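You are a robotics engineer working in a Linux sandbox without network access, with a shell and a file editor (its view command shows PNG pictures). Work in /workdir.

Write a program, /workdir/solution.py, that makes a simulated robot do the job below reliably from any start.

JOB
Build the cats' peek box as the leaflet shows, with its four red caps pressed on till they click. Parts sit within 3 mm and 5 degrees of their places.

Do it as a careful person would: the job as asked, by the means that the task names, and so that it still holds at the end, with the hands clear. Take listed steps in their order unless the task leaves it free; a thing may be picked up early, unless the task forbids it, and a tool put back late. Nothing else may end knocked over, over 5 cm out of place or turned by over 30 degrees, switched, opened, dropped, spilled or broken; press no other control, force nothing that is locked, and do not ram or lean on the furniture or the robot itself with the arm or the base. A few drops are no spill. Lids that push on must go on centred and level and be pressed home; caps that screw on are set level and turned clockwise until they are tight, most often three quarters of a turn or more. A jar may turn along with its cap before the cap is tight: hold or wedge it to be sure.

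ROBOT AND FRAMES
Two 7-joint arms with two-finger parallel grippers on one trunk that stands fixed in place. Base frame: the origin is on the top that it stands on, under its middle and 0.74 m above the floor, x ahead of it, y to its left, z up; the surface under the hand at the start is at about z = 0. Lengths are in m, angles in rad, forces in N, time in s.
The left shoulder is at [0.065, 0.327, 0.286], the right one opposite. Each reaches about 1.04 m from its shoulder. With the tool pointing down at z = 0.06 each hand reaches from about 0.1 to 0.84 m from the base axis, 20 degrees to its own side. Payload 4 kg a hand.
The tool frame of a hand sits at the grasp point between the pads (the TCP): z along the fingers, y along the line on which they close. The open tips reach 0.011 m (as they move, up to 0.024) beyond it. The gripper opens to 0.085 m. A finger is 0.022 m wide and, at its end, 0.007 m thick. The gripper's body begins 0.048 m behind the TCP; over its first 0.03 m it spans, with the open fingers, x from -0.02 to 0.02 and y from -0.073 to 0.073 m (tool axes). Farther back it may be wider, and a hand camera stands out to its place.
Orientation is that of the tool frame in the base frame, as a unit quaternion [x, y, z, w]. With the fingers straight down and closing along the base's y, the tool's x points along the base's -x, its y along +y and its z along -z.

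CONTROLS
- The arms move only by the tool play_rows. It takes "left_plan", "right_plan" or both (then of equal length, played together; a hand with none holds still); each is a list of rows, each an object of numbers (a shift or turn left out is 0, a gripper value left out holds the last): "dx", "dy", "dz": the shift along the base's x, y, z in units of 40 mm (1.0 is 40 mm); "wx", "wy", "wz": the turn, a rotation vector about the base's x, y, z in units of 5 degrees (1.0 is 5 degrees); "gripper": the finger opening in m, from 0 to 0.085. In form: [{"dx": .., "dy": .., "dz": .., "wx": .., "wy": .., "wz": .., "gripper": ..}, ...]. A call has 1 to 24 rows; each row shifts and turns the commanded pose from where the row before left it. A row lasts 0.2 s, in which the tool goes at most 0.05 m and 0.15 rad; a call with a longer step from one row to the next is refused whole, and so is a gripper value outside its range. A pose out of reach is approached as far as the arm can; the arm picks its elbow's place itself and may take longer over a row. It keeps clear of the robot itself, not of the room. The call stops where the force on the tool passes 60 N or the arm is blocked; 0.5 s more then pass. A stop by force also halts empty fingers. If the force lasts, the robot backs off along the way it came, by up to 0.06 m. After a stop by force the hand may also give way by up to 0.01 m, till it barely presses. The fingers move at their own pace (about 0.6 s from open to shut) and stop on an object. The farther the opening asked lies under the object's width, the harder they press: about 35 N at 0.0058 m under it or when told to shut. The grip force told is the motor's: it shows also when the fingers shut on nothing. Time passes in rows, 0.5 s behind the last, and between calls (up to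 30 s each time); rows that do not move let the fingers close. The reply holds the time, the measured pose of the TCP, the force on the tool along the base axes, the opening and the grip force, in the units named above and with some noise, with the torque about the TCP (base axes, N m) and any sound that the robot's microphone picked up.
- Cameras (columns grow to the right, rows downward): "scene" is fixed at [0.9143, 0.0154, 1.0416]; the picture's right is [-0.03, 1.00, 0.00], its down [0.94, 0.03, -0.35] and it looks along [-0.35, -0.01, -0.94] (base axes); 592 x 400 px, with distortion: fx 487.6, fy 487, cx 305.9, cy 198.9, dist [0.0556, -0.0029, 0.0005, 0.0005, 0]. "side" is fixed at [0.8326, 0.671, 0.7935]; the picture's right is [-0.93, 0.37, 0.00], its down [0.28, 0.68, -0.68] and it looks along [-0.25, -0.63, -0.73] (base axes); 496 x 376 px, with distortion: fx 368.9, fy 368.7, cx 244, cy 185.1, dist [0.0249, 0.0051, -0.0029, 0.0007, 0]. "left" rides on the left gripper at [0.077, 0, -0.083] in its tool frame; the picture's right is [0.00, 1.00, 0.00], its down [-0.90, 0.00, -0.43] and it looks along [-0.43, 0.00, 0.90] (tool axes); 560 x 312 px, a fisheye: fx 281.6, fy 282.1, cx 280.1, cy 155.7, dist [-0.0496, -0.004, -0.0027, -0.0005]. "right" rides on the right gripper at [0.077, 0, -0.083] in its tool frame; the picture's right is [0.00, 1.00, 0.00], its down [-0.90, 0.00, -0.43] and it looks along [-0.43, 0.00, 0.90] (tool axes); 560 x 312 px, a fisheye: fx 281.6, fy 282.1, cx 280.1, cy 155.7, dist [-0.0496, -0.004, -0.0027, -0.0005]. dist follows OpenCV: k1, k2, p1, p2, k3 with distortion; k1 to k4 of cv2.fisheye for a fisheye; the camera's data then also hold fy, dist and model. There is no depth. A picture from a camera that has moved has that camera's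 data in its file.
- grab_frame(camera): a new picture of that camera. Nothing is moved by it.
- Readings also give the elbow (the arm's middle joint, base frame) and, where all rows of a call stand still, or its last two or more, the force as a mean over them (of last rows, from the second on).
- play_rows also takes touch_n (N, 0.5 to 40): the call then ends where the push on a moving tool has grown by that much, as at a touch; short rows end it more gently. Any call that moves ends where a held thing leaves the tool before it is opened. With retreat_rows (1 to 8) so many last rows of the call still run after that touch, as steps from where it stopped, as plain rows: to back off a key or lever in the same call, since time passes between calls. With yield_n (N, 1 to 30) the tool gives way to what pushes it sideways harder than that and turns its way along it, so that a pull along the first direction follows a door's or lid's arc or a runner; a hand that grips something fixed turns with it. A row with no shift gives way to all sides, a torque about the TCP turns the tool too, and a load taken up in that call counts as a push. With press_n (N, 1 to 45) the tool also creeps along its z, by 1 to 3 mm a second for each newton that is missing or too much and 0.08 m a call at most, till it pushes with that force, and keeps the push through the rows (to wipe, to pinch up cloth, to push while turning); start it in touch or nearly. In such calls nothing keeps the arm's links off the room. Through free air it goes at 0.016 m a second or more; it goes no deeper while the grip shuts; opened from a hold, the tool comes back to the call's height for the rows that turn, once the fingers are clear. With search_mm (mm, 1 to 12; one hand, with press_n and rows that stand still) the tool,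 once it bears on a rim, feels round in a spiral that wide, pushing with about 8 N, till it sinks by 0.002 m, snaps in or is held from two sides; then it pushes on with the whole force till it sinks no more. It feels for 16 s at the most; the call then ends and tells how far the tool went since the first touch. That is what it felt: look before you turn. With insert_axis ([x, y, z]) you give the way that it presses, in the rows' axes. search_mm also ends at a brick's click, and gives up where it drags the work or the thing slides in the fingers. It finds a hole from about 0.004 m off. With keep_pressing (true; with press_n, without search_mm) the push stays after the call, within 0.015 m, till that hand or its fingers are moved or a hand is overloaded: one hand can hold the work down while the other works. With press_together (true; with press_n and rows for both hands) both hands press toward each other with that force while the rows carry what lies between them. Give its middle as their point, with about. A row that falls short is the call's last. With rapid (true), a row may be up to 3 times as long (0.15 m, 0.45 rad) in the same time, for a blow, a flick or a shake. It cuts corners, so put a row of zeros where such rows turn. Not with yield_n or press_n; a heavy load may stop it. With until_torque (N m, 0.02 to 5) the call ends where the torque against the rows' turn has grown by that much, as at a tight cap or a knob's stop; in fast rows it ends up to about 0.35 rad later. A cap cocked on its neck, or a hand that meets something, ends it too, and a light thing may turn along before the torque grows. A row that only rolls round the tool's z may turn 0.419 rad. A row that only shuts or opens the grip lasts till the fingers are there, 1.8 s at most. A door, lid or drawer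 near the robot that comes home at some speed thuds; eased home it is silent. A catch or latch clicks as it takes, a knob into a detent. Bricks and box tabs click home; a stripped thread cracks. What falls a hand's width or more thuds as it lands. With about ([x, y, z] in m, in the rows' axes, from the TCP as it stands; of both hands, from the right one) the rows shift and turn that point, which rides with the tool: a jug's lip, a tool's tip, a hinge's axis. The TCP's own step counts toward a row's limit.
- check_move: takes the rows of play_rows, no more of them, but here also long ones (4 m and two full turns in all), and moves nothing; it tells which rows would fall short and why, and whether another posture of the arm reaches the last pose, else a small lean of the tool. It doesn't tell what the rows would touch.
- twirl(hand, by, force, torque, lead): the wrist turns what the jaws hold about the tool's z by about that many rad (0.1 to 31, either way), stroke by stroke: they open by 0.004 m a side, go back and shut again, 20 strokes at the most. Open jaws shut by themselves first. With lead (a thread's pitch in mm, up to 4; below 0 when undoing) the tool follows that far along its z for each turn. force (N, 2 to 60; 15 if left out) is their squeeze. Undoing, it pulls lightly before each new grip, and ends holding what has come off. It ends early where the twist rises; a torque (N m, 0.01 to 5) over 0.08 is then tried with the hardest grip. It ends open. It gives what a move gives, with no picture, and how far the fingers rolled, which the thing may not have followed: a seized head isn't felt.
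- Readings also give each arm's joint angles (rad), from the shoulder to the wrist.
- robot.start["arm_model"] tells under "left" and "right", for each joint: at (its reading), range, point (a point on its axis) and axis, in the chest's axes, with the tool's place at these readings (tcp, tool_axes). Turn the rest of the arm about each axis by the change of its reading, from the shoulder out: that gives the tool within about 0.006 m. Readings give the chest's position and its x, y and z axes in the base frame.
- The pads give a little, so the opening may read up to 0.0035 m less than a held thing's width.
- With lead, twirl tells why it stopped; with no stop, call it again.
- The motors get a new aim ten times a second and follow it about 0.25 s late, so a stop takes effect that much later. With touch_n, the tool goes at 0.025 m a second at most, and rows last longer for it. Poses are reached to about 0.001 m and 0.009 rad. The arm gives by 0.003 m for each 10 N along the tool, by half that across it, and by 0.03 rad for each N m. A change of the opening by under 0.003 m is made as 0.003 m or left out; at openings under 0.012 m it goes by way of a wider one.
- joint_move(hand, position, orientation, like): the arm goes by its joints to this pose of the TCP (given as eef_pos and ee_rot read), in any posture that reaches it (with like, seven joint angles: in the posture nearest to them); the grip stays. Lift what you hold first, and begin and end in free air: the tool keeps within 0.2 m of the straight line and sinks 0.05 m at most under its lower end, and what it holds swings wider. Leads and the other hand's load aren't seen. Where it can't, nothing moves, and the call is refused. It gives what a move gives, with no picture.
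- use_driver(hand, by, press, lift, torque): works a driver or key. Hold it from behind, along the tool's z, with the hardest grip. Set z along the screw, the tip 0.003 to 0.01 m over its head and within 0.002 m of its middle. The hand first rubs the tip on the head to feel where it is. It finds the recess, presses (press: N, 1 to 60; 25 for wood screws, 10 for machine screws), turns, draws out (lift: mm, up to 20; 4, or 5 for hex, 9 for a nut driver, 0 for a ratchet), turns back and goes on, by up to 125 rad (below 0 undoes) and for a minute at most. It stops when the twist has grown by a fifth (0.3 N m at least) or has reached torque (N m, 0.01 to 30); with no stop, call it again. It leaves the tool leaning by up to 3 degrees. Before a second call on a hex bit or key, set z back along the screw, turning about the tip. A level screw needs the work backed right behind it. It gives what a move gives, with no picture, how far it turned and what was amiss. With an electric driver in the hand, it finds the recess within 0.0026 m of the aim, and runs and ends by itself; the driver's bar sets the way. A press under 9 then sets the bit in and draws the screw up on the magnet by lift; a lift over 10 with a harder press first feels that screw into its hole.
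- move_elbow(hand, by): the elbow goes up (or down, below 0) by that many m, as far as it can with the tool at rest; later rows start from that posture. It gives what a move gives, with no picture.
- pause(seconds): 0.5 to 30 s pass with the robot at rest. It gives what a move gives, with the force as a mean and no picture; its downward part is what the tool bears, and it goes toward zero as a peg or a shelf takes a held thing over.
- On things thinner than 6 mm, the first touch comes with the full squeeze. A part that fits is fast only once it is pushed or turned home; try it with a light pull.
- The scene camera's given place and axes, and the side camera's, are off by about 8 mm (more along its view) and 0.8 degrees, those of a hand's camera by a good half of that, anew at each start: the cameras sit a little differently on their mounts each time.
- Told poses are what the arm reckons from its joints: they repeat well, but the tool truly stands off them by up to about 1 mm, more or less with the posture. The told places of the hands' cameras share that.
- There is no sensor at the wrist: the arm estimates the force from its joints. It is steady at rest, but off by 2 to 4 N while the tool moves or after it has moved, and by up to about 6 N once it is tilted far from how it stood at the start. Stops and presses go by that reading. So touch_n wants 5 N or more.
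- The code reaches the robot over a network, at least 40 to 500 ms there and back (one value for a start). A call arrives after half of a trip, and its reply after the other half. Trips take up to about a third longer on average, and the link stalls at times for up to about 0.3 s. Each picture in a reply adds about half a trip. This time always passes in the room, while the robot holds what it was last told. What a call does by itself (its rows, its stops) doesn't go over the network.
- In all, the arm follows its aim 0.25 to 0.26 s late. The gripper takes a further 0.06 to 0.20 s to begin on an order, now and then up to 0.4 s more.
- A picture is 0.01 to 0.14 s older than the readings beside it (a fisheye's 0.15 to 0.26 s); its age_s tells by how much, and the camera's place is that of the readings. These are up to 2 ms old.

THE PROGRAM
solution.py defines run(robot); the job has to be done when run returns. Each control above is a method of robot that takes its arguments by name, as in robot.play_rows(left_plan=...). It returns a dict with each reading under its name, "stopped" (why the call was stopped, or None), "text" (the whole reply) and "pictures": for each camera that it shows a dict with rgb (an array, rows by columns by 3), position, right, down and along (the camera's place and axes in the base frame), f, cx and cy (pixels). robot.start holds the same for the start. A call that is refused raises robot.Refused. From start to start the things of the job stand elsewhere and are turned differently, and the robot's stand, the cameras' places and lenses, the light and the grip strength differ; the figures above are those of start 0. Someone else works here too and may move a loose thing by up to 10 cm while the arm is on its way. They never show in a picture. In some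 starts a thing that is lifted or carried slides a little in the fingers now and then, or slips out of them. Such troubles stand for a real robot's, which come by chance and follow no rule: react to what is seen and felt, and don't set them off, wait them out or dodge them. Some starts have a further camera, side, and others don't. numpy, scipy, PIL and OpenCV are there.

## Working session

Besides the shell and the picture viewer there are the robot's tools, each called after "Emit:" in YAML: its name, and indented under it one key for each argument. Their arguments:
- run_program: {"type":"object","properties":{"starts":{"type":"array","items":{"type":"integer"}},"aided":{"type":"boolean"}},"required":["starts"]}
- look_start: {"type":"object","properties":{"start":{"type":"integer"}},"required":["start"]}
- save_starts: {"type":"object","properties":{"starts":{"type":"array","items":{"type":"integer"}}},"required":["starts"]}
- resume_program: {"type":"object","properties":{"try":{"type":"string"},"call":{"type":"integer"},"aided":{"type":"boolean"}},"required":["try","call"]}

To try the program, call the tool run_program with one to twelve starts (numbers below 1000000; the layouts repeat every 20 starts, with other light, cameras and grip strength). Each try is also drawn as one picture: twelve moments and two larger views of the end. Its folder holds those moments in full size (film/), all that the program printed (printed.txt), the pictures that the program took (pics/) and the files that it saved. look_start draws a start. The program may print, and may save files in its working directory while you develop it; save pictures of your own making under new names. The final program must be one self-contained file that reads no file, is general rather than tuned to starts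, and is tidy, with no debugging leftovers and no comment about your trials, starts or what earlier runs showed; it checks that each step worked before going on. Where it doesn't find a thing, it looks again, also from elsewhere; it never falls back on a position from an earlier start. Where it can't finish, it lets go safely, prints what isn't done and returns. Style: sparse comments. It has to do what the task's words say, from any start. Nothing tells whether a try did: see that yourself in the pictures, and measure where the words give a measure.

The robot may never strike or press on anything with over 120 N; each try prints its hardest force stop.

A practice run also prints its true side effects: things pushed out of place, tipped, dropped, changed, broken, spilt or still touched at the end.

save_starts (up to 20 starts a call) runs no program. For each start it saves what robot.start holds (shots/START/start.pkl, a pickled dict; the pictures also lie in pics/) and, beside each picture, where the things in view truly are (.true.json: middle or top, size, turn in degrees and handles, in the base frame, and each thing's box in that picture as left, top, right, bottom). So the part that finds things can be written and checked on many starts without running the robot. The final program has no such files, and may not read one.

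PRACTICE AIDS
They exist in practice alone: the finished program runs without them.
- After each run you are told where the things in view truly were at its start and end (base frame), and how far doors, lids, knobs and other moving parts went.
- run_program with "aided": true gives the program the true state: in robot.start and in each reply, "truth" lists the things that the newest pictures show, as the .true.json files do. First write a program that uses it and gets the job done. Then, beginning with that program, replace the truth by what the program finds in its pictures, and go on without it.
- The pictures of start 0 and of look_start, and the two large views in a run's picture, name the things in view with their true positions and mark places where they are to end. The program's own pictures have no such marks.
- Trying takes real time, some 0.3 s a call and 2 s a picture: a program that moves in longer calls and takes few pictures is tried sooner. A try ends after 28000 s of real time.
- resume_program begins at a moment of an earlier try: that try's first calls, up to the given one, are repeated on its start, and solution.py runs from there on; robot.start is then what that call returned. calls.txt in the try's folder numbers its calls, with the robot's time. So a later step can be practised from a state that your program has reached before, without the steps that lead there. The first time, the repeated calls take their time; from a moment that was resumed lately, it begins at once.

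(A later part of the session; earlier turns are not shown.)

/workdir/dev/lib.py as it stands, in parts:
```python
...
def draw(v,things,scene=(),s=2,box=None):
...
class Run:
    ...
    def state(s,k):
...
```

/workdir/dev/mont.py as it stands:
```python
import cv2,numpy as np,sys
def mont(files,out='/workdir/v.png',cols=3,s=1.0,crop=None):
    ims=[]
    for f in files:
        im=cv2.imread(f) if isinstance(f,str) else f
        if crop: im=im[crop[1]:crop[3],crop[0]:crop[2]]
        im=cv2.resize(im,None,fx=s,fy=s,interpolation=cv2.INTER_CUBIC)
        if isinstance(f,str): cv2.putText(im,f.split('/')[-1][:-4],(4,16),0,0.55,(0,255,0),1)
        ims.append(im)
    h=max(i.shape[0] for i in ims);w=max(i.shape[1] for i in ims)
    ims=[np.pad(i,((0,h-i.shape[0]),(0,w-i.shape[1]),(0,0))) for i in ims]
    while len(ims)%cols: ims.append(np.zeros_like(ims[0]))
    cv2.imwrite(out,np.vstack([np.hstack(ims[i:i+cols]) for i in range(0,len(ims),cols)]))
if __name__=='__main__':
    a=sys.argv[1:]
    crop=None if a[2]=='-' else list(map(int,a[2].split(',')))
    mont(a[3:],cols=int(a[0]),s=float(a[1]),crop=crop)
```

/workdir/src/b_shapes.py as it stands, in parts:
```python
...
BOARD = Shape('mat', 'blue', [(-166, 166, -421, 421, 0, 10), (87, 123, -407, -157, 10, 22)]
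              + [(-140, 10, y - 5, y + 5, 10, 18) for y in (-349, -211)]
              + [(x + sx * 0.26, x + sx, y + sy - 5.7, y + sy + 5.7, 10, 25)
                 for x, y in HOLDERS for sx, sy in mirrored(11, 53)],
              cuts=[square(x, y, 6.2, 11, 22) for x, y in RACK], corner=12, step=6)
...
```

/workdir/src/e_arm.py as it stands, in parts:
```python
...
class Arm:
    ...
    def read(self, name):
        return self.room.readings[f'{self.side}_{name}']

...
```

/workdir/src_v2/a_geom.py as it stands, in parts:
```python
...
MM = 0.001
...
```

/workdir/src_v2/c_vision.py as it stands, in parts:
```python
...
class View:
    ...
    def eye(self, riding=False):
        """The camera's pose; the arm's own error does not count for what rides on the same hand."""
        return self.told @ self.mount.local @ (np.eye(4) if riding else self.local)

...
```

```bash
cd /workdir; for s in 220 225 229; do echo "=== $s"; grep -E "THREAD|PRINT|END|==|Error|REFUSED" runs/015_start$s/log.txt | grep -v "tries 1$" | cut -c1-150 | awk '{printf "%s | ", $0} END {print ""}'; done; grep -A14 "THREAD cap" runs/015_start220/log.txt | head -48 | cut -c1-200
```

```text
=== 220
[79 147] == add long divider #11 | [116 235] == add short divider #18 | [159 298] == add post #27 | [208 373] == add post #38 | [241 422] == add post #45 | [271 462] == add post #52 | [307 514] == add long wall #60 | [356 585] == add long wall #71 | [395 635] == add short wall #80 | [445 708] == add short wall #91 | [490 770] THREAD short wall 30 tries 3 | [497 779] == add lid #102 | [515 809] PRINT Setback: lost a lid | [515 809] == review  #105 | [529 832] == hunt lid #116 | [542 855] == add lid #119 | [580 918] == add cap #127 | [630 1005] == add cap #137 | [662 1052] == add cap #143 | [692 1092]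 == add cap #149 | [731 1154] PRINT Not done: [] | [731 1154] END cpu 169 MB 344 | 
=== 225
[78 154] == add long divider #11 | [113 240] == add short divider #18 | [157 307] == add post #27 | [219 419] == add post #39 | [247 457] == add post #46 | [276 495] == add post #53 | [284 511] == hand_over  #55 | [327 584] == add long wall #63 | [377 660] == add long wall #74 | [420 726] == add short wall #83 | [469 806] == add short wall #94 | [507 858] == add lid #103 | [548 924] == add cap #111 | [604 1031] == add cap #121 | [638 1090] == add cap #127 | [672 1150] == add cap #133 | [709 1215] PRINT Not done: [] | [709 1215] END cpu 157 MB 336 | 
=== 229
[79 156] == hunt cap #10 | [137 308] == add long divider #18 | [173 369] == add short divider #25 | [216 440] == add post #34 | [265 532] == add post #47 | [299 590] == add post #54 | [328 634] == add post #61 | [361 687] == add long wall #68 | [410 768] == add long wall #79 | [450 830] == add short wall #88 | [504 925] == add short wall #99 | [542 981] == add lid #108 | [581 1044] == add cap #116 | [594 1069] PRINT Setback: lost a cap | [594 1069] == review  #122 | [608 1097] == hunt cap #134 | [717 1325] == add cap #143 | [717 1325] == hunt cap #144 | [855 1608] == add cap #161 | [855 1608] == hunt cap #162 | [981 1863] == add cap #178 | [981 1863] == hunt cap #179 | [1096 2108] == add cap #192 | [1103 2123] == hand_over  #194 | [1151 2218] PRINT Not done: [] | [1151 2218] END cpu 308 MB 334 | 
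[619 986] THREAD cap 9 tries 1
[623 996]    press at [ -16.3 -505.6  165.7] [-0.9, 0.8, -0.6] None
[625 998]    press at [-0.3  0.6 43.7] [-0.5, -2.2, 0.1] None
[626 1001]     play_rows stopped in row 8 (left hand): touch
[626 1001]    press at [ 0.8 -0.2 21.8] [-2.5, -2.8, 0.3] stopped in row 8 (left hand): the force on the tool changed 
[627 1003]     play_rows heard: snap
[627 1003]    press at [ 2.3 -2.7 20.2] [-9.2, 3.8, 44.8] None
[628 1005]    press at [-2.6  2.4 42.1] [-0.3, -2.1, -0.3] None
[630 1005] register 0.82 [-0.1  0.6 -0.1 -0.1]
[630 1005] sits cap True [-0.5 -0.3 -1.2 -0.3 -0.4 -0. ] misfit 1.4 [ 0.69 38.81] lead 19 true[-0.6  0.7  0.9] yaw110.0 tilt0 #136
[630 1005] == add cap #137
[630 1005] PLAN cap 0.78 [648  50  10] z[-0. -0.  1.] yaw-157 seat [97. 67. 80.] left [ 0  0 31] z[ 0.  0. -1.] yaw150 lean 0 0 cpu 0.7 #138
[635 1014] take left err [-0.52 -0.47  0.03  0.21 -0.25  0.16] true[-0.1 -0.1  0.8] yaw90.0 tilt0
[636 1015]    width 0.0237 28.4 [-2.1, -2.3, 0.2]
[645 1032] gauge [0.67 0.53 0.82] inhand [-0.1  0.2  0.5  0.  -0.2  0. ] floor [-0.2  1.1 -0.1 -0.1] obs [-0.1 -0.4 -0.1] err [ 0.4 -2.1 27.5  0.2  0.2  0.3] #139
--
[653 1039] THREAD cap 9 tries 1
[657 1046]    press at [-0.2 -0.1 43.9] [-1.8, -2.8, -0.7] None
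[658 1048]     play_rows stopped in row 8 (left hand): touch
[658 1048]    press at [ 0.4  0.2 21.5] [-1.5, -1.9, -0.4] stopped in row 8 (left hand): the force on the tool changed 
[659 1050]     play_rows heard: snap
[659 1050]    press at [ 2.2 -0.4 20. ] [-11.5, 1.3, 45.7] None
[660 1052]    press at [-1.8  0.1 46.6] [0.5, -3.7, -1.8] None
[662 1052] register 0.82 [ 0.2 -0.4 -0.  -0. ]
[662 1052] sits cap True [-0.3 -0.1  0.1  0.   0.2  0. ] misfit 0.3 [ 0.74 75.17] lead 36 true[-0.1 -1.2  0.6] yaw2.0 tilt0 #142
[662 1052] == add cap #143
[662 1052] PLAN cap 0.8 [648 170  10] z[-0. -0.  1.] yaw176 seat [ 97. -67.  80.] left [ 0  0 31] z[ 0.  0. -1.] yaw180 lean 0 0 cpu 0.5 #144
[667 1061] take left err [ 0.18 -0.07 -0.52  0.01 -0.02 -0.38] true[ 0.1 -0.4  0.9] yaw90.0 tilt0
[668 1062]    width 0.024 29.2 [-0.4, -3.4, -1.6]
[675 1072] gauge [0.67 0.55 0.77] inhand [-0.1  0.2  0.1  0.2  0.   0. ] floor [ 0.6 -0.2 -0.3  0.2] obs [-1.  -0.5 -0.4] err [-0.6 -0.4 27.5  0.1 -0.  -0.4] #145
[676 1074]       lower 18.0  [ 0.6 -0.3 17.7 -0.5 -0.1  0.1] [-2.1, -3.0, 0.1]
--
[683 1079] THREAD cap 9 tries 1
[687 1086]    press at [-0.6  0.4 44.4] [-1.4, -1.8, -1.0] None
[688 1088]     play_rows stopped in row 8 (left hand): touch
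[688 1088]    press at [ 0.3 -0.2 21.2] [-2.1, -2.8, -0.1] stopped in row 8 (left hand): the force on the tool changed 
[689 1090]     play_rows heard: snap
[689 1090]    press at [ 5.7 -1.  19.9] [-9.7, 1.0, 44.8] None
[690 1092]    press at [-5.5  0.4 39.2] [-0.8, -0.9, -1.4] None
[692 1092] register 0.83 [-1.2  0.4 -0.  -0. ]
[692 1092] sits cap True [ 0.2  0.4 -0.2  0.1 -0.1 -0. ] misfit 0.5 [ 0.75 76.88] lead 37 true[ 0.5 -0.7  0.5] yaw5.0 tilt0 #148
[692 1092] == add cap #149
[692 1092] PLAN cap 0.88 [648  -9  11] z[-0. -0.  1.] yaw178 seat [-97. -67.  80.] right [ 0  0 31] z[ 0.  0. -1.] yaw180 lean 0 0 cpu 0.3 #150
[699 1106] take right err [-0.07  0.63  0.16 -0.36 -0.13  0.01] true[-0.5 -0.9  0.1] yaw90.0 tilt0
[700 1107]    width 0.024 29.3 [1.9, -3.9, 0.3]
[708 1119] gauge [0.65 0.55 0.8 ] inhand [-1.1  0.2  1.2  0.2 -6.2 -0.1] floor [ 0.5 -0.5 -0.4  0.1] obs [-0.3 -1.4 -0.5] err [-1.9  0.6 26.1 -0.1  6.3 -0.2] #151
[709 1121]       lower 18.0  [ 0.  -0.5 17.7  0.1  0.2  0.1] [0.8, -1.6, -1.1]
--
```

View /workdir/runs/015_start220/film.png

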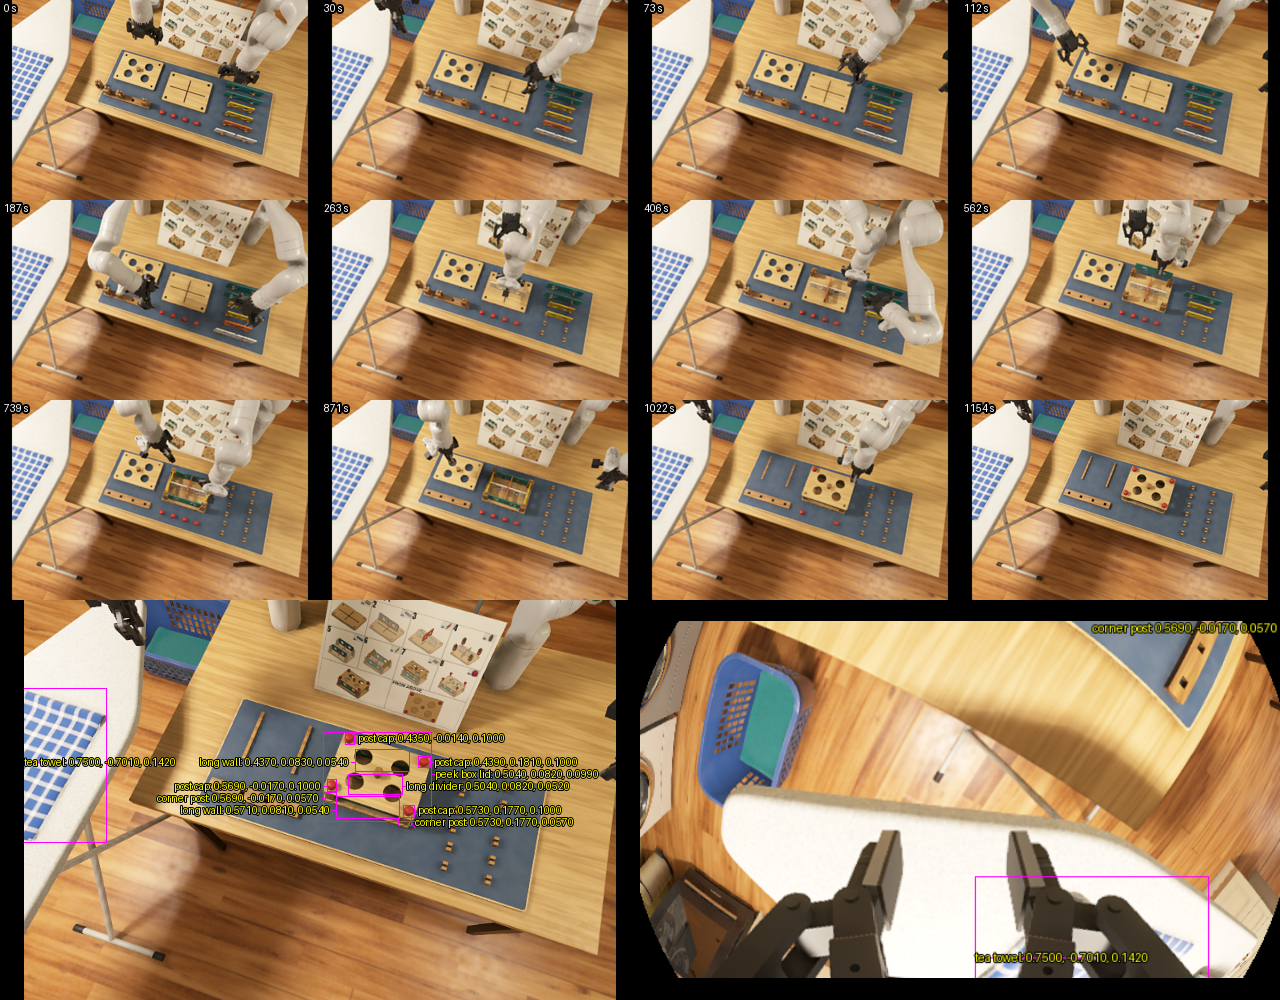

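```bash
cd /workdir && grep -v "lower" runs/015_start222/log.txt | sed -n '28,75p' | cut -c1-210; echo; grep -E "THREAD|PRINT|END|==|Error|REFUSED|sits" runs/015_start236/log.txt | cut -c1-170 | head -30
```

```text
[173 414]     short wall [556 355  10] z[-0.  0.  1.] yaw90
[173 414]     short divider [606 355  10] z[-0.  0.  1.] yaw90
[173 414]     long divider [656 355  10] z[-0. -0.  1.] yaw90
[173 414]     post [ 636 -107   11] z[-0.  0.  1.] yaw-180
[173 414]     post [ 636 -239   11] z[-0.  0.  1.] yaw90
[173 414]     post [ 636 -173   11] z[-0. -0.  1.] yaw-0
[173 414]     post [ 636 -305   11] z[-0. -0.  1.] yaw-180
[173 414]     cap [649  50  10] z[-0. -0.  1.] yaw179
[173 414]     cap [649 110  10] z[-0. -0.  1.] yaw93
[173 414]     cap [ 706 -124    6] z[ 0.53 -0.03  0.85] yaw-91
[173 414] == add long divider #20
[180 430] inspect long divider True +2 0.84 13 [656 355  10] z[-0. -0.  1.] yaw90 true[-0.7  0.3 -1. ] yaw90.0 tilt0 #21
[180 430] PLAN long divider 0.0 [656 355  10] z[-0. -0.  1.] yaw90 seat [ 0.  0. 12.] left [-20   0  67] z[ 0.  0. -1.] yaw180 lean 0 0 cpu 0.5 #22
[186 445] take left err [-0.35 -0.02  0.25  0.09 -0.06  0.17] true[-0.3 -0.1 -1.2] yaw90.0 tilt0
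[187 447]    width 0.0048 30.4 [0.2, 0.3, 0.5]
[192 454] check right hand would fall short: row 6, 7 (row 6: joint 4 at its end (1 is at the shoulder); short by 0.028 m and 0.384 rad; another posture of the arm reaches the last pose)
[194 467]     joint_move
[196 469] gauge [0.82 0.79 0.87] inhand [ 0.3  0.  -0.   0.2 -0.   0. ] floor [-0.3  0.2  0.4  0. ] obs [-0.1 -0.  -0.4] err [-0.   0.  22.1 -0.1 -0.  -0.3] #23
[199 472] gauge [0.81 0.77 0.89] inhand [ 0.1  0.1  0.1  0.2 -0.1  0.1] floor [-0.3 -0.  -0.  -0. ] obs [ 0.2 -0.9 -0.7] err [ 0.7 -0.1 12.8 -0.1  0.2  0.2] #24
[202 479]     play_rows stopped in row 5 (left hand): touch
[204 479] gauge [0.83 0.81 0.86] inhand [ 0.1  0.  -0.6  0.2 -0.1  0.1] floor [ 0.  -0.1  0.1  0. ] obs [-0.4  0.  -0.5] err [ 0.1  0.2  0.7  0.1 -0.4 -0.1] #25
[204 479] THREAD long divider 4 tries 1
[208 483] register 0.86 [-0.4 -0.  -0.1 -0. ]
[208 483] sits long divider False [-0.5 -0.3  4.4 -0.1  0.1 -0.1] misfit 4.7 [  0.48 340.02] lead 2 true[ 7.1  0.4 -0.9] yaw90.0 tilt15 #26
[208 483] == add long divider #27
[220 505] cand long divider [((0.73), [508, 81, 52])] #28
[220 505] inspect long divider True +3 0.73 25 [501  81  23] z[ 0.26 -0.    0.97] yaw90 true[-1.5 -0.6 -0.3] yaw90.0 tilt15 #29
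[220 505] PRINT Setback: there is no way to take a long divider
[220 505] == review  #30
[233 533] register 0.92 [ 0.5  0.3 -0.1 -0. ]
[233 533] == add long divider #31
[240 548] inspect long divider True +2 0.71 18 [501  81  23] z[ 0.27 -0.01  0.96] yaw90 true[-1.6 -0.6 -0.3] yaw90.0 tilt15 #32
[240 548] PRINT Setback: there is no way to take a long divider
[240 548] == review  #33
[256 583] register 0.9 [-0.3 -0.3 -0.1  0. ]
[256 583] == add long divider #34
[263 595] inspect long divider True +2 0.81 8 [500  80  22] z[ 0.26 -0.    0.96] yaw90 true[-0.7  0.1  0.3] yaw90.0 tilt15 #35
[263 595] PRINT Setback: there is no way to take a long divider
[263 595] == review  #36
[276 617] register 0.92 [ 0.2  0.  -0.  -0. ]
[276 617] == add long divider #37
[289 644] inspect long divider True +3 0.71 24 [500  80  23] z[ 0.27 -0.    0.96] yaw90 true[-1.5 -0.3 -0.3] yaw90.0 tilt15 #38
[289 644] PRINT Setback: there is no way to take a long divider
[289 644] == review  #39
[302 669] register 0.92 [ 0.2  0.2 -0.   0. ]
[302 669] == add long divider #40
[309 685] inspect long divider True +2 0.72 17 [501  80  23] z[ 0.27 -0.    0.96] yaw90 true[-1.7 -0.3 -0.4] yaw90.0 tilt15 #41
[309 685] PRINT Setback: there is no way to take a long divider

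[76 173] == add long divider #11
[104 249] THREAD long divider 4 tries 1
[108 254] sits long divider False [-3.5  0.2 -0.3 -0.1  3.  -0. ] misfit 3.6 [  0.38 342.57] lead -5 true[-7.5 -0.5 -0.3] yaw90.0 tilt15 #17
[108 254] == add long divider #18
[119 274] PRINT Setback: lost a long divider
[119 274] == review  #21
[136 312] == hunt long divider #22
[210 489] == add long divider #29
[218 510] PRINT Setback: there is no way to take a long divider
[218 510] == review  #31
[231 537] == add long divider #32
[238 551] PRINT Setback: there is no way to take a long divider
[238 551] == review  #34
[251 577] == add long divider #35
[258 591] PRINT Setback: there is no way to take a long divider
[258 591] == review  #37
[271 617] == add long divider #38
[278 631] PRINT Setback: there is no way to take a long divider
[278 631] == review  #40
[291 658] == add long divider #41
[298 672] PRINT Setback: there is no way to take a long divider
[298 672] == review  #43
[311 698] == add long divider #44
[318 712] PRINT Setback: there is no way to take a long divider
[318 712] == review  #46
[331 738] == add long divider #47
[338 752] PRINT Setback: there is no way to take a long divider
[340 759] PRINT Not done: ['long divider', 'short divider', 'post', 'long wall', 'short wall', 'lid', 'cap']
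[340 759] END cpu 105 MB 334
```

```bash
cd /workdir && grep -E "THREAD|PRINT|END|==|Error|REFUSED|PLAN|False" runs/015_start221/log.txt | grep -v "tries 1$" | cut -c1-230 | head -60
```

```text
[81 169] == hunt cap #10
[114 276] == add long divider #15
[120 285] PLAN long divider 0.0 [655 355  10] z[-0. -0.  1.] yaw-90 seat [ 0.  0. 12.] left [-20   0  67] z[ 0.  0. -1.] yaw180 lean 0 0 cpu 0.5 #17
[150 336] == add short divider #22
[157 351] PLAN short divider 0.05 [605 355  10] z[0. 0. 1.] yaw90 seat [ 0.  0. 12.] left [-30   0  67] z[ 0.  0. -1.] yaw180 lean 0 0 cpu 0.3 #24
[194 414] == add post #31
[208 442] PLAN post 0.0 [ 635 -107   11] z[-0. -0.  1.] yaw180 seat [97. 67.  5.] right [ 0  0 66] z[ 0.  0. -1.] yaw90 lean 0 0 cpu 0.5 #36
[241 497] == add post #42
[241 497] PLAN post 0.0 [ 629 -368    0] z[-0. -0.  1.] yaw158 seat [-97. -67.   5.] right [ 0  0 66] z[ 0.  0. -1.] yaw-90 lean 0 0 cpu 0.3 #43
[270 541] == add post #49
[270 541] PLAN post 3.81 [ 580 -364   13] z[ 0.36 -0.93  0.  ] yaw170 seat [-97.  67.   5.] right [20  0 28] z[-1.  0. -0.] yaw0 left [ 0  2 65] z[ 0.   -0.26 -0.97] yaw-90 lean 0 15 cpu 0.9 #50
[277 557] == hand_over  #51
[282 569] PRINT Setback: lost a post
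[282 569] == review  #52
[297 598] == hunt post #57
[311 626] == add post #61
[322 662] PLAN post 3.74 [ 590 -344   16] z[ 0.   -1.   -0.04] yaw-118 seat [-97.  67.   5.] right [19  0 23] z[-0.97  0.    0.26] yaw-0 left [ 0  0 66] z[ 0.  0. -1.] yaw90 lean 13 0 cpu 1.4 #65
[330 686] == hand_over  #66
[372 761] == add post #74
[372 761] PLAN post 3.83 [ 536 -363   13] z[-0.26 -0.96  0.  ] yaw122 seat [ 97. -67.   5.] right [20  0 28] z[-1.  0. -0.] yaw0 left [ 0 -2 65] z[ 0.    0.26 -0.97] yaw90 lean 0 15 cpu 0.5 #75
[380 777] == hand_over  #76
[424 861] == add long wall #84
[431 876] PLAN long wall 0.05 [405 355  67] z[-0. -0. -1.] yaw90 seat [ 0. 67. 73.] left [30  0 -6] z[0. 0. 1.] yaw0 lean 0 0 cpu 0.8 #87
[515 978] THREAD long wall 30 tries 14
[515 978] PRINT Setback: the long wall does not go in
[516 981] == review  #106
[594 1072] THREAD long wall 73 tries 14
[594 1072] PRINT Setback: the long wall does not go in
[595 1073] == review  #129
[595 1073] PRINT Setback: there is no view of the table
[595 1073] == set_down  #130
[603 1092] == review  #131
[619 1122] == add long wall #138
[639 1172] PLAN long wall 0.05 [457 368  67] z[-0. -0. -1.] yaw-90 seat [  0. -67.  73.] left [-30   0  -6] z[0. 0. 1.] yaw180 lean 0 0 cpu 0.5 #143
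[679 1238] == add long wall #151
[679 1238] PRINT Setback: there is no way to take a long wall
[679 1238] == review  #152
[696 1272] == add long wall #160
[704 1290] PRINT Setback: there is no way to take a long wall
[704 1290] == review  #162
[717 1316] == add long wall #170
[725 1334] PRINT Setback: there is no way to take a long wall
[725 1334] == review  #172
[739 1367] == add long wall #180
[747 1385] PRINT Setback: there is no way to take a long wall
[747 1385] == review  #182
[760 1411] == add long wall #190
[768 1430] PRINT Setback: there is no way to take a long wall
[768 1430] == review  #192
[782 1463] == add long wall #200
[790 1480] PRINT Setback: there is no way to take a long wall
[790 1480] == review  #202
[804 1514] == add long wall #210
[812 1532] PRINT Setback: there is no way to take a long wall
[812 1532] == review  #212
[825 1558] == add long wall #220
[833 1576] PRINT Setback: there is no way to take a long wall
[836 1587] PRINT Not done: ['long wall', 'short wall', 'lid', 'cap']
[836 1587] END cpu 212 MB 334
```

```bash
cd /workdir && grep -E "^\[(20[0-9]|199) " runs/015_start222/log.txt | cut -c1-200; sed -n '/^\[408 /,/^\[470 /p' runs/015_start221/log.txt | cut -c1-190 | head -60; grep -E "sits post" runs/015_start221/log.txt | cut -c1-190 | head -20
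```

```text
[199 472] gauge [0.81 0.77 0.89] inhand [ 0.1  0.1  0.1  0.2 -0.1  0.1] floor [-0.3 -0.  -0.  -0. ] obs [ 0.2 -0.9 -0.7] err [ 0.7 -0.1 12.8 -0.1  0.2  0.2] #24
[200 475]       lower 10.0 [0. 0.] [-0.5 -0.2  9.5  0.1 -0.  -0.1] [-0.1, 1.7, 1.5]
[201 477]       lower 6.5 [0. 0.] [ 0.2  0.2  6.7  0.1 -0.  -0.1] [-0.2, 0.7, 1.0]
[202 479]     play_rows stopped in row 5 (left hand): touch
[202 479]       lower -1.0 [0. 0.] [ 0.1  0.2  0.1  0.1  0.1 -0.1] [0.2, 1.2, 2.6]
[204 479] gauge [0.83 0.81 0.86] inhand [ 0.1  0.  -0.6  0.2 -0.1  0.1] floor [ 0.  -0.1  0.1  0. ] obs [-0.4  0.  -0.5] err [ 0.1  0.2  0.7  0.1 -0.4 -0.1] #25
[204 479] THREAD long divider 4 tries 1
[208 483] register 0.86 [-0.4 -0.  -0.1 -0. ]
[208 483] sits long divider False [-0.5 -0.3  4.4 -0.1  0.1 -0.1] misfit 4.7 [  0.48 340.02] lead 2 true[ 7.1  0.4 -0.9] yaw90.0 tilt15 #26
[208 483] == add long divider #27
[241 497] sits post True [-0.5  0.   0.2  0.2  0.2  0.9] misfit 0.8 [  0.71 237.89] lead 12 true[0.2 0.8 0.1] yaw-89.0 tilt0 #41
[270 541] sits post True [ 0.5 -0.8  0.1 -0.2 -0.4  0.6] misfit 1.2 [  0.74 243.55] lead 20 true[-0.1  0.3  0.6] yaw91.0 tilt0 #48
[297 598] sits post True [-0.2 -0.3 -0.  -0.1 -0.   0.5] misfit 0.5 [  0.7  469.81] lead 29 true[-0.4  0.4  0.3] yaw-89.0 tilt0 #55
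[297 598] sits post True [ 0.2  0.   0.2  0.2 -0.4  0.2] misfit 0.5 [  0.7 319.1] lead 21 true[-0.4  0.3  0.5] yaw91.0 tilt0 #56
[372 761] sits post True [ 0.  -0.1  0.1 -0.   0.1  0.1] misfit 0.3 [  0.71 212.84] lead 17 true[-0.3  0.3 -0.2] yaw0.0 tilt0 #73
[424 861] sits post True [ 0.8 -0.   0.  -0.3 -0.5  2. ] misfit 1.3 [  0.66 212.65] lead 6 true[ 0.2 -0.1  0.6] yaw-179.0 tilt0 #83
[529 1003] sits post True [-0.2  0.2 -0.3 -0.1  0.2 -0.4] misfit 0.6 [  0.72 137.39] lead 8 true[-0.1  0.6  0.3] yaw-90.0 tilt0 #109
[529 1003] sits post True [-0.1  0.  -0.  -0.1  0.   0.5] misfit 0.3 [  0.69 401.66] lead 23 true[0.  0.7 0.2] yaw91.0 tilt0 #110
[529 1003] sits post True [-0.3  0.1 -0.   0.   0.2 -1.7] misfit 0.9 [  0.67 412.7 ] lead 25 true[0.  0.6 0.2] yaw-3.0 tilt0 #111
[529 1003] sits post True [-0.1  0.2 -0.   0.1  0.   0.6] misfit 0.4 [  0.71 326.78] lead 16 true[-0.1  0.7  0.4] yaw-180.0 tilt0 #112
[619 1122] sits post True [-0.   0.1  0.  -0.   0.1 -0.5] misfit 0.3 [  0.72 444.81] lead 25 true[-0.5  0.8  0.2] yaw-90.0 tilt0 #134
[619 1122] sits post True [ 0.1 -0.2  0.2 -0.2 -0.2  0.1] misfit 0.4 [  0.69 309.85] lead 20 true[0.3 0.3 0.3] yaw91.0 tilt0 #135
[619 1122] sits post True [ 0.   0.3  0.2 -0.1 -0.2 -3.3] misfit 1.6 [  0.7  239.34] lead 19 true[0.3 0.8 0.1] yaw-4.0 tilt0 #136
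[619 1122] sits post True [-0.3  0.2  0.1  0.1  0.1  1.3] misfit 0.7 [  0.67 375.75] lead 20 true[-0.5  0.3  0.4] yaw-180.0 tilt0 #137
[696 1272] sits post True [-0.1 -0.   0.2 -0.1  0.2 -0.6] misfit 0.6 [  0.72 278.68] lead 13 true[-0.9  1.1  0.4] yaw-90.0 tilt0 #155
[696 1272] sits post True [ 0.   0.1  0.3 -0.1 -0.3 -0.6] misfit 0.7 [  0.67 272.89] lead 15 true[-0.4  0.5 -0.1] yaw90.0 tilt0 #156
[696 1272] sits post True [-0.1  0.4  0.1  0.1  0.  -2.9] misfit 1.2 [  0.69 358.37] lead 28 true[-0.4  1.1 -0. ] yaw-4.0 tilt0 #157
[696 1272] sits post True [-0.3  0.5  0.2  0.1  0.   0.7] misfit 0.8 [  0.67 223.07] lead 12 true[0.1 1.5 0.3] yaw-180.0 tilt0 #158
[717 1316] sits post True [ 0.2  0.   0.1 -0.1 -0.  -1. ] misfit 0.5 [  0.72 401.8 ] lead 23 true[-0.8  1.   0.3] yaw-90.0 tilt0 #165
[717 1316] sits post True [-0.   0.5  0.4  0.2 -0.2  0.1] misfit 0.7 [  0.67 305.82] lead 14 true[-0.4  0.4 -0.2] yaw90.0 tilt0 #166
```

```bash
cd /workdir && awk -F'[][ ]' '$2>=415 && $2<=480' runs/015_start221/log.txt | grep -v "play_rows stopped" | cut -c1-190 | head -50; awk -F'[][ ]' '$2>=516 && $2<=560' runs/015_start221/log.txt | grep -E "gauge|check|joint" | cut -c1-190 | head
```

```text
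[415 853]       lower 6.5 [0. 0.] [-0.4  0.5  6.4  0.1  0.3  0.1] [0.3, 0.6, 0.6]
[417 853] gauge [0.64 0.66 0.75] inhand [-1.2 -0.3  0.9  0.4  0.1 -0.1] floor [-0.1  0.4 -0.2  0. ] obs [-0.5 -0.7 -0.2] err [-0.2  0.2  6.3  0.1  0.2  0. ] #81
[417 853] THREAD post 12 tries 1
[418 856]       lower -3.0  [ 0.2  0.7  0.2 -0.1 -0.4  0. ] [0.2, 1.4, 1.6]
[420 856] gauge [0.59 0.66 0.75] inhand [-1.5 -0.4  1.   0.5  0.1 -0.2] floor [ 0.1  0.1 -0.  -0. ] obs [-0.6 -0.8 -0. ] err [ 0.3  0.8 -0.  -0.1 -0.4  0.2] #82
[424 861] register 0.76 [-0.2 -0.   0.1 -0.1]
[424 861] sits post True [ 0.8 -0.   0.  -0.3 -0.5  2. ] misfit 1.3 [  0.66 212.65] lead 6 true[ 0.2 -0.1  0.6] yaw-179.0 tilt0 #83
[424 861] == add long wall #84
[431 876] inspect long wall True +2 0.82 293 [455 355  10] z[0. 0. 1.] yaw90 true[-0.2  0.1 -0.5] yaw90.0 tilt0 #85
[431 876] inspect long wall True +0 0.8 239 [405 355  67] z[-0. -0. -1.] yaw90 true[-0.4  0.1 -0.2] yaw90.0 tilt0 #86
[431 876] PLAN long wall 0.05 [405 355  67] z[-0. -0. -1.] yaw90 seat [ 0. 67. 73.] left [30  0 -6] z[0. 0. 1.] yaw0 lean 0 0 cpu 0.8 #87
[436 885] take left err [ 0.75 -0.21  0.18 -0.14  0.47 -0.06] true[-0.2  0.8 -0.2] yaw90.0 tilt0
[437 887]    width 0.0047 36.3 [1.7, 0.1, 1.6]
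[444 898] gauge [0.77 0.71 0.77] inhand [ 0.1  0.2 -1.1  0.1 -0.1  0.1] floor [ 0.3 -0.2  0.8 -0. ] obs [ 0.6 -0.4 -0.6] err [ 0.1  0.7 91.3 -0.6 -0.  -0.2] #88
[445 900]       lower 82.0  [ 0.2 -0.7 81.6  0.2 -0.2 -0.2] [0.1, -0.7, 1.8]
[447 900] gauge [0.73 0.75 0.77] inhand [-0.1  0.3 -1.2  0.1 -0.   0.1] floor [ 0.2 -0.3 -0.1  0. ] obs [ 0.7 -0.8 -0.9] err [ 0.  -0.4 81.8  0.2 -0.2 -0.2] #89
[448 904]       lower 79.0 [0. 0.] [ 0.   0.5 79.4  0.2 -0.2 -0.2] [1.0, -1.7, 0.5]
[449 905]       lower 75.5 [0. 0.] [ 0.4  0.3 75.7 -0.4  0.4  0.4] [4.1, 0.2, 2.1]
[450 907]       lower 68.0 [0. 0.] [-0.4 -0.1 68.   0.  -0.  -0.1] [1.7, 0.3, 1.8]
[452 907] gauge [0.73 0.74 0.76] inhand [-0.2  0.3 -0.8  0.1 -0.   0.1] floor [-0.2  0.2 -0.1  0. ] obs [ 0.5 -1.  -0.8] err [-0.3 -0.4 67.7  0.1 -0.1 -0.1] #90
[452 907] THREAD long wall 73 tries 1
[453 910]       lower 64.0 [0. 0.] [-0.2 -0.7 64.   0.1  0.  -0.1] [2.4, 0.4, 1.6]
[454 912]       lower 60.5 [0. 0.] [ 0.3  0.4 60.7  0.1  0.   0.2] [2.2, -0.4, 2.4]
[455 914]       lower 53.0 [0. 0.] [ 0.4 -0.1 54.3  0.1 -0.1 -0.1] [0.5, -2.6, 4.6]
[457 914] gauge [0.68 0.69 0.76] inhand [ 0.6  0.4 -0.5  0.2  1.  -0. ] floor [-0.1  0.2  0.2 -0.2] obs [ 0.1  0.3 -0.4] err [ 0.6 -0.2 53.8  1.4  0.   0.2] #91
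[457 914] THREAD long wall 58 tries 1
[458 918]       lower 36.0 [0. 0.] [ 0.1 -1.6 36.   0.2 -0.1 -0.1] [0.9, -3.4, 5.3]
[459 920]       lower 32.5 [0. 0.] [-0.1 -1.7 33.7 -0.5  0.1 -0.1] [2.8, -4.0, 7.3]
[460 921]       lower 25.0 [0. 0.] [ 0.2 -1.6 33.8 -0.7  0.1 -0.1] [3.7, 1.5, 2.7]
[462 921] gauge [0.81 0.82 0.73] inhand [-3.3  0.4  8.1  0.2 20.5 -0. ] floor [-0.1  0.3 -0.2 -0. ] obs [ 0.4 -0.4 -0.6] err [ 0.4 -5.8 25.7 18.7  0.1 -0.1] #92
[464 925]       lower 36.0 [-0.8  0. ] [ 0.8 -4.6 36.5 12.6  0.  -0.2] [1.8, -0.7, 0.4]
[466 925] gauge [0.77 0.81 0.74] inhand [-4.2  0.4  9.3  0.2 24.2 -0. ] floor [ 0.  -0.3  0.3  0. ] obs [ 0.5 -0.4 -1. ] err [ 0.7 -5.3 35.1 16.3  0.  -0.2] #93
[468 930]       lower 36.0 [-0.8  0.6] [ 1.  -4.6 38.5  9.6 -0.  -0.4] [0.4, -0.1, 0.6]
[470 930] gauge [0.82 0.81 0.73] inhand [-3.9  0.4 12.7  0.4 31.2 -0.1] floor [ 0.2 -0.  -0.2 -0.1] obs [ 0.6 -0.2 -0.8] err [ 0.9 -5.3 35.3 16.7  0.1 -0.3] #94
[472 934]       lower 36.0 [-0.8 -0.6] [ 0.8 -4.9 38.2 12.2  0.  -0.2] [-0.5, -0.8, 0.6]
[474 934] gauge [0.79 0.8  0.72] inhand [-3.2  0.5 14.1  0.4 33.7 -0.1] floor [ 0.   0.1 -0.1 -0. ] obs [ 0.3 -0.3 -0.5] err [ 0.9 -4.7 36.7 14.7  0.1 -0.1] #95
[476 938]       lower 36.0 [-0.1  0. ] [ 1.2 -3.6 38.  11.3  0.1 -0.3] [0.6, 0.0, 1.1]
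[478 938] gauge [0.79 0.8  0.72] inhand [-3.3  0.6 16.6  0.3 39.9 -0.2] floor [0.  0.1 0.2 0. ] obs [ 0.4 -0.3 -0.7] err [ 1.3 -4.7 35.5 17.5 -0.  -0.2] #96
[480 942]       lower 36.0 [-1.5  0. ] [ 1.1 -5.4 38.3 13.8 -0.4 -0.5] [0.5, 0.9, 1.5]
[535 1014] gauge [0.   0.74 0.75] inhand [12.4  0.1 41.9  0.  99.4  0.3] floor [ 0.6 -0.2 -0.  -0.1] obs [-0.2  0.3  0.1] err [ 0.2  0.1 94.9 -0.3 -0.5  0.2] #113
[538 1017] gauge [0.   0.77 0.76] inhand [12.5  0.1 41.8  0.1 99.3  0.1] floor [ 0.2 -0.   0.1 -0.1] obs [-0.2  0.3  0.1] err [ 0.1 -1.1 91.3  0.3 -0.6  0.2] #114
[541 1020] gauge [0.   0.78 0.78] inhand [12.6  0.1 41.8  0.1 99.3 -0. ] floor [-0.2  0.2 -0.   0.1] obs [-0.1  0.2 -0. ] err [-0.6 -0.9 91.2  0.3 -0.8  0.1] #115
[545 1024] gauge [0.   0.78 0.78] inhand [12.6  0.1 41.7  0.2 99.4 -0.1] floor [-0.  -0.  -0.1  0. ] obs [-0.3  0.1  0.1] err [-1.1 -1.1 89.9  0.4 -1.5  0.1] #116
[549 1028] gauge [0.   0.78 0.77] inhand [12.6  0.1 41.7  0.2 99.3 -0.2] floor [-0.3  0.2  0.   0. ] obs [-0.3 -0.1 -0.2] err [-0.8 -1.3 89.1  0.6 -1.5  0.2] #117
[553 1031] gauge [0.   0.78 0.78] inhand [12.5  0.1 41.6  0.3 99.3 -0.3] floor [ 0.1 -0.1 -0.  -0.1] obs [-0.3 -0.1 -0.2] err [-1.1 -1.3 88.7  0.6 -1.7  0.1] #118
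[557 1035] gauge [0.   0.79 0.78] inhand [12.5  0.1 41.6  0.3 99.3 -0.3] floor [ 0.1  0.1 -0.  -0. ] obs [-0.3 -0.  -0.2] err [-1.1 -1.3 88.4  0.7 -1.8  0.1] #119
```

```bash
cd /workdir && awk -F'[][ ]' '$2>=272 && $2<=282' runs/015_start221/log.txt | cut -c1-200; echo; awk -F'[][ ]' '$2>=581 && $2<=1125' runs/015_start229/log.txt | grep -v -E "sits|check|joint_move" | cut -c1-200 | head -70
```

```text
[275 553] take right err [-0.8  -0.21  0.09  0.02  0.11 -0.18] true[-0.4 -0.8 -0.7] yaw-159.0 tilt90
[276 555]    width 0.026 38.8 [0.6, -0.5, 1.7]
[277 557] == hand_over  #51
[282 569]     play_rows stopped in row 7 (right hand): the held thing left the tool
[282 569] PRINT Setback: lost a post
[282 569] == review  #52

[581 1044] register 0.72 [ 0.3 -0.   0.  -0. ]
[581 1044] == add cap #116
[587 1055] inspect cap True +2 0.76 48 [626 -31  10] z[ 0. -0.  1.] yaw67 true[0.  0.1 0.6] yaw5.0 tilt0 #117
[587 1055] inspect cap True +0 0.8 53 [ 648 -110   10] z[-0. -0.  1.] yaw92 true[-0.   0.   0.6] yaw90.0 tilt0 #118
[594 1069] inspect cap True +2 0.77 57 [733 213  20] z[ 0. -0. -1.] yaw-167 true[-0.4  0.2 -0.7] yaw-157.0 tilt180 #119
[594 1069] cand cap [] #120
[594 1069] inspect cap False +0 0.33 -1 [712 186   4] z[0. 0. 1.] yaw-105 true[ 1.  -1.7  0.3] yaw143.0 tilt33 #121
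[594 1069] PRINT Setback: lost a cap
[594 1069] == review  #122
[608 1097] register 0.76 [-0.2  0.4 -0.1 -0. ]
[608 1097] == hunt cap #134
[620 1118] cand cap [] #135
[635 1148] cand cap [] #136
[649 1179] cand cap [] #137
[663 1209] cand cap [] #138
[676 1234] cand cap [] #139
[690 1264] cand cap [] #140
[704 1294] cand cap [] #141
[717 1325] cand cap [] #142
[717 1325] == add cap #143
[717 1325] == hunt cap #144
[731 1356] cand cap [] #145
[746 1393] cand cap [] #146
[759 1417] cand cap [] #147
[773 1447] cand cap [((0.57), [710, 186, 15])] #148
[783 1468] cand cap [] #149
[783 1468] inspect cap False +3 0.51 27 [716 180   7] z[-0.54  0.59  0.6 ] yaw41 true[ 1.8 -1.1  1.7] yaw143.0 tilt33 #150
[797 1499] cand cap [] #151
[811 1529] cand cap [] #152
[818 1547] inspect cap True +2 0.73 44 [626 -31  10] z[-0. -0.  1.] yaw67 true[-0.2  0.1  0.6] yaw5.0 tilt0 #153
[818 1547] inspect cap True +0 0.81 54 [ 648 -110   10] z[-0. -0.  1.] yaw92 true[-0.2 -0.1  0.6] yaw90.0 tilt0 #154
[825 1560] inspect cap True +2 0.79 62 [733 213  20] z[ 0. -0. -1.] yaw-167 true[-0.4  0.1 -0.8] yaw-157.0 tilt180 #155
[825 1560] PLAN cap 0.77 [ 648 -110   10] z[-0. -0.  1.] yaw92 seat [-97.  67.  80.] right [ 0  0 31] z[ 0.  0. -1.] yaw-90 lean 0 0 cpu 1.2 #156
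[830 1571] take right err [ 0.71 -0.39  0.31  0.11  0.12  0.08] true[0.  0.2 0.6] yaw90.0 tilt0
[831 1572]    width 0.0236 38.7 [-0.7, 0.8, 2.1]
[838 1584] gauge [0.63 0.6  0.78] inhand [-0.2 -0.   0.2 -0.6 -0.2  0. ] floor [-0.1 -0.  -0.   0.1] obs [-0.3  0.   0.1] err [-0.1 -1.  26.5 -0.  -0.9 -0.4] #157
[839 1587]       lower 18.0  [-0.4 -0.1 17.6  0.2  0.   0.1] [-0.8, -0.6, 0.8]
[841 1587] gauge [0.68 0.6  0.78] inhand [-0.2  0.   0.4 -0.9  0.1  0. ] floor [ 0.2 -0.1 -0.3 -0.1] obs [-0.1 -0.3  0.2] err [-0.3 -0.1 17.7  0.5 -0.2  0.2] #158
[842 1590]       lower 15.0 [0. 0.] [-0.1  0.8 15.2 -0.3 -0.1 -0.3] [-0.7, -1.0, 0.9]
[843 1591]       lower 11.5 [0. 0.] [-0.  -0.6 11.9  0.3  0.2  0.2] [-0.1, -1.1, 0.6]
[844 1593]     play_rows stopped in row 5 (right hand): touch
[844 1593]       lower 4.0 [0. 0.] [ 0.2  0.4  6.9 -0.3 -0.1  0.2] [-0.5, -1.3, 1.9]
[846 1593] gauge [0.7  0.57 0.76] inhand [-0.4  0.1  0.7 -1.2  0.3 -0. ] floor [-0.3 -0.1  0.   0. ] obs [ 0.  -0.4  0.3] err [ 0.3  0.3  6.3 -0.  -0.5  0.2] #159
[846 1593] THREAD cap 9 tries 1
[850 1601]    press at [ 0.7 -0.2 44. ] [-1.1, -0.3, 1.9] None
[851 1603]     play_rows stopped in row 8 (right hand): touch
[851 1603]    press at [ 0.3 -0.3 21.7] [0.0, 0.0, 1.8] stopped in row 8 (right hand): the force on the tool changed
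[852 1606]     play_rows heard: snap
[852 1606]    press at [ 1.5  0.4 20.1] [-7.8, -6.3, 45.8] None
[853 1608]    press at [-1.8 -0.8 48. ] [0.2, 0.3, -0.3] None
[855 1608] register 0.8 [-0.1  0.3  0.  -0.1]
[855 1608] == add cap #161
[855 1608] == hunt cap #162
[869 1639] cand cap [] #163
[884 1675] cand cap [] #164
[896 1694] cand cap [] #165
[910 1724] cand cap [((0.57), [712, 185, 14]), ((0.55), [712, 185, 10])] #166
[920 1745] cand cap [] #167
[920 1745] inspect cap False +3 0.51 28 [713 182   5] z[-0.08  0.27  0.96] yaw-42 true[ 0.6 -0.7 -0. ] yaw143.0 tilt33 #168
[920 1745] cand cap [] #169
[920 1745] inspect cap False +0 0.52 29 [713 184  19] z[-0.12  0.05 -0.99] yaw-22 true[ 0.9 -0.5  4.2] yaw143.0 tilt33 #170
[935 1778] cand cap [] #171
[949 1808] cand cap [] #172
[949 1808] PLAN cap 0.78 [626 -31  10] z[-0. -0.  1.] yaw67 seat [-97. -67.  80.] right [ 0  0 31] z[ 0.  0. -1.] yaw-60 lean 0 0 cpu 0.7 #173
[955 1824] take right err [-0.72 -0.14  0.3  -0.03  0.11 -0.29] true[-0.2  0.2  0.6] yaw5.0 tilt0
[956 1825]    width 0.024 39.0 [-0.2, 0.3, 1.0]
[964 1839] gauge [0.67 0.55 0.78] inhand [-0.3  0.1  0.2 -0.   0.2 -0. ] floor [ 0.7 -0.  -0.1 -0. ] obs [-0.1 -0.7  0.4] err [-1.6 -0.5 26.7 -0.  -0.1 -0.2] #174
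[965 1842]       lower 18.0  [ 0.1 -0.  18.1 -0.  -0.1 -0.2] [0.5, 0.0, 1.6]
[967 1842] gauge [0.64 0.54 0.75] inhand [-0.1  0.1  0.1  0.   0.4 -0. ] floor [-0.2  0.   0.3  0. ] obs [-0.1 -0.3  0.4] err [ 0.1  0.1 18.1  0.2 -0.2 -0.3] #175
[968 1845]       lower 15.0 [0. 0.] [ 0.3  0.  14.9  0.2 -0.2  0.4] [-0.9, 0.0, 1.7]
```

```bash
cd /workdir && cat > dev/zoom.py <<'E'
# zoom.py RUN k name [scale] [n]: close-ups of the nearest thing called name
exec(open('/workdir/dev/lib.py').read())
R=Run(sys.argv[1]); views,things=R.state(int(sys.argv[2])); c=np.array(eval(sys.argv[3]))*MM; sc=int(sys.argv[4]); w=int(sys.argv[5]) if len(sys.argv)>5 else 60
views=sorted(views,key=lambda v:np.linalg.norm(v.eye()[:3,3]-c))[:6]
mont([draw(v,[t for t in things if t.shape is not BOARD] if o else [],things,sc,(c,w,w)) for o in (0,1) for v in views],cols=len(views))
E
python3 dev/zoom.py 015_start229 168 712,185,14 5
```

```text
(no output)
```

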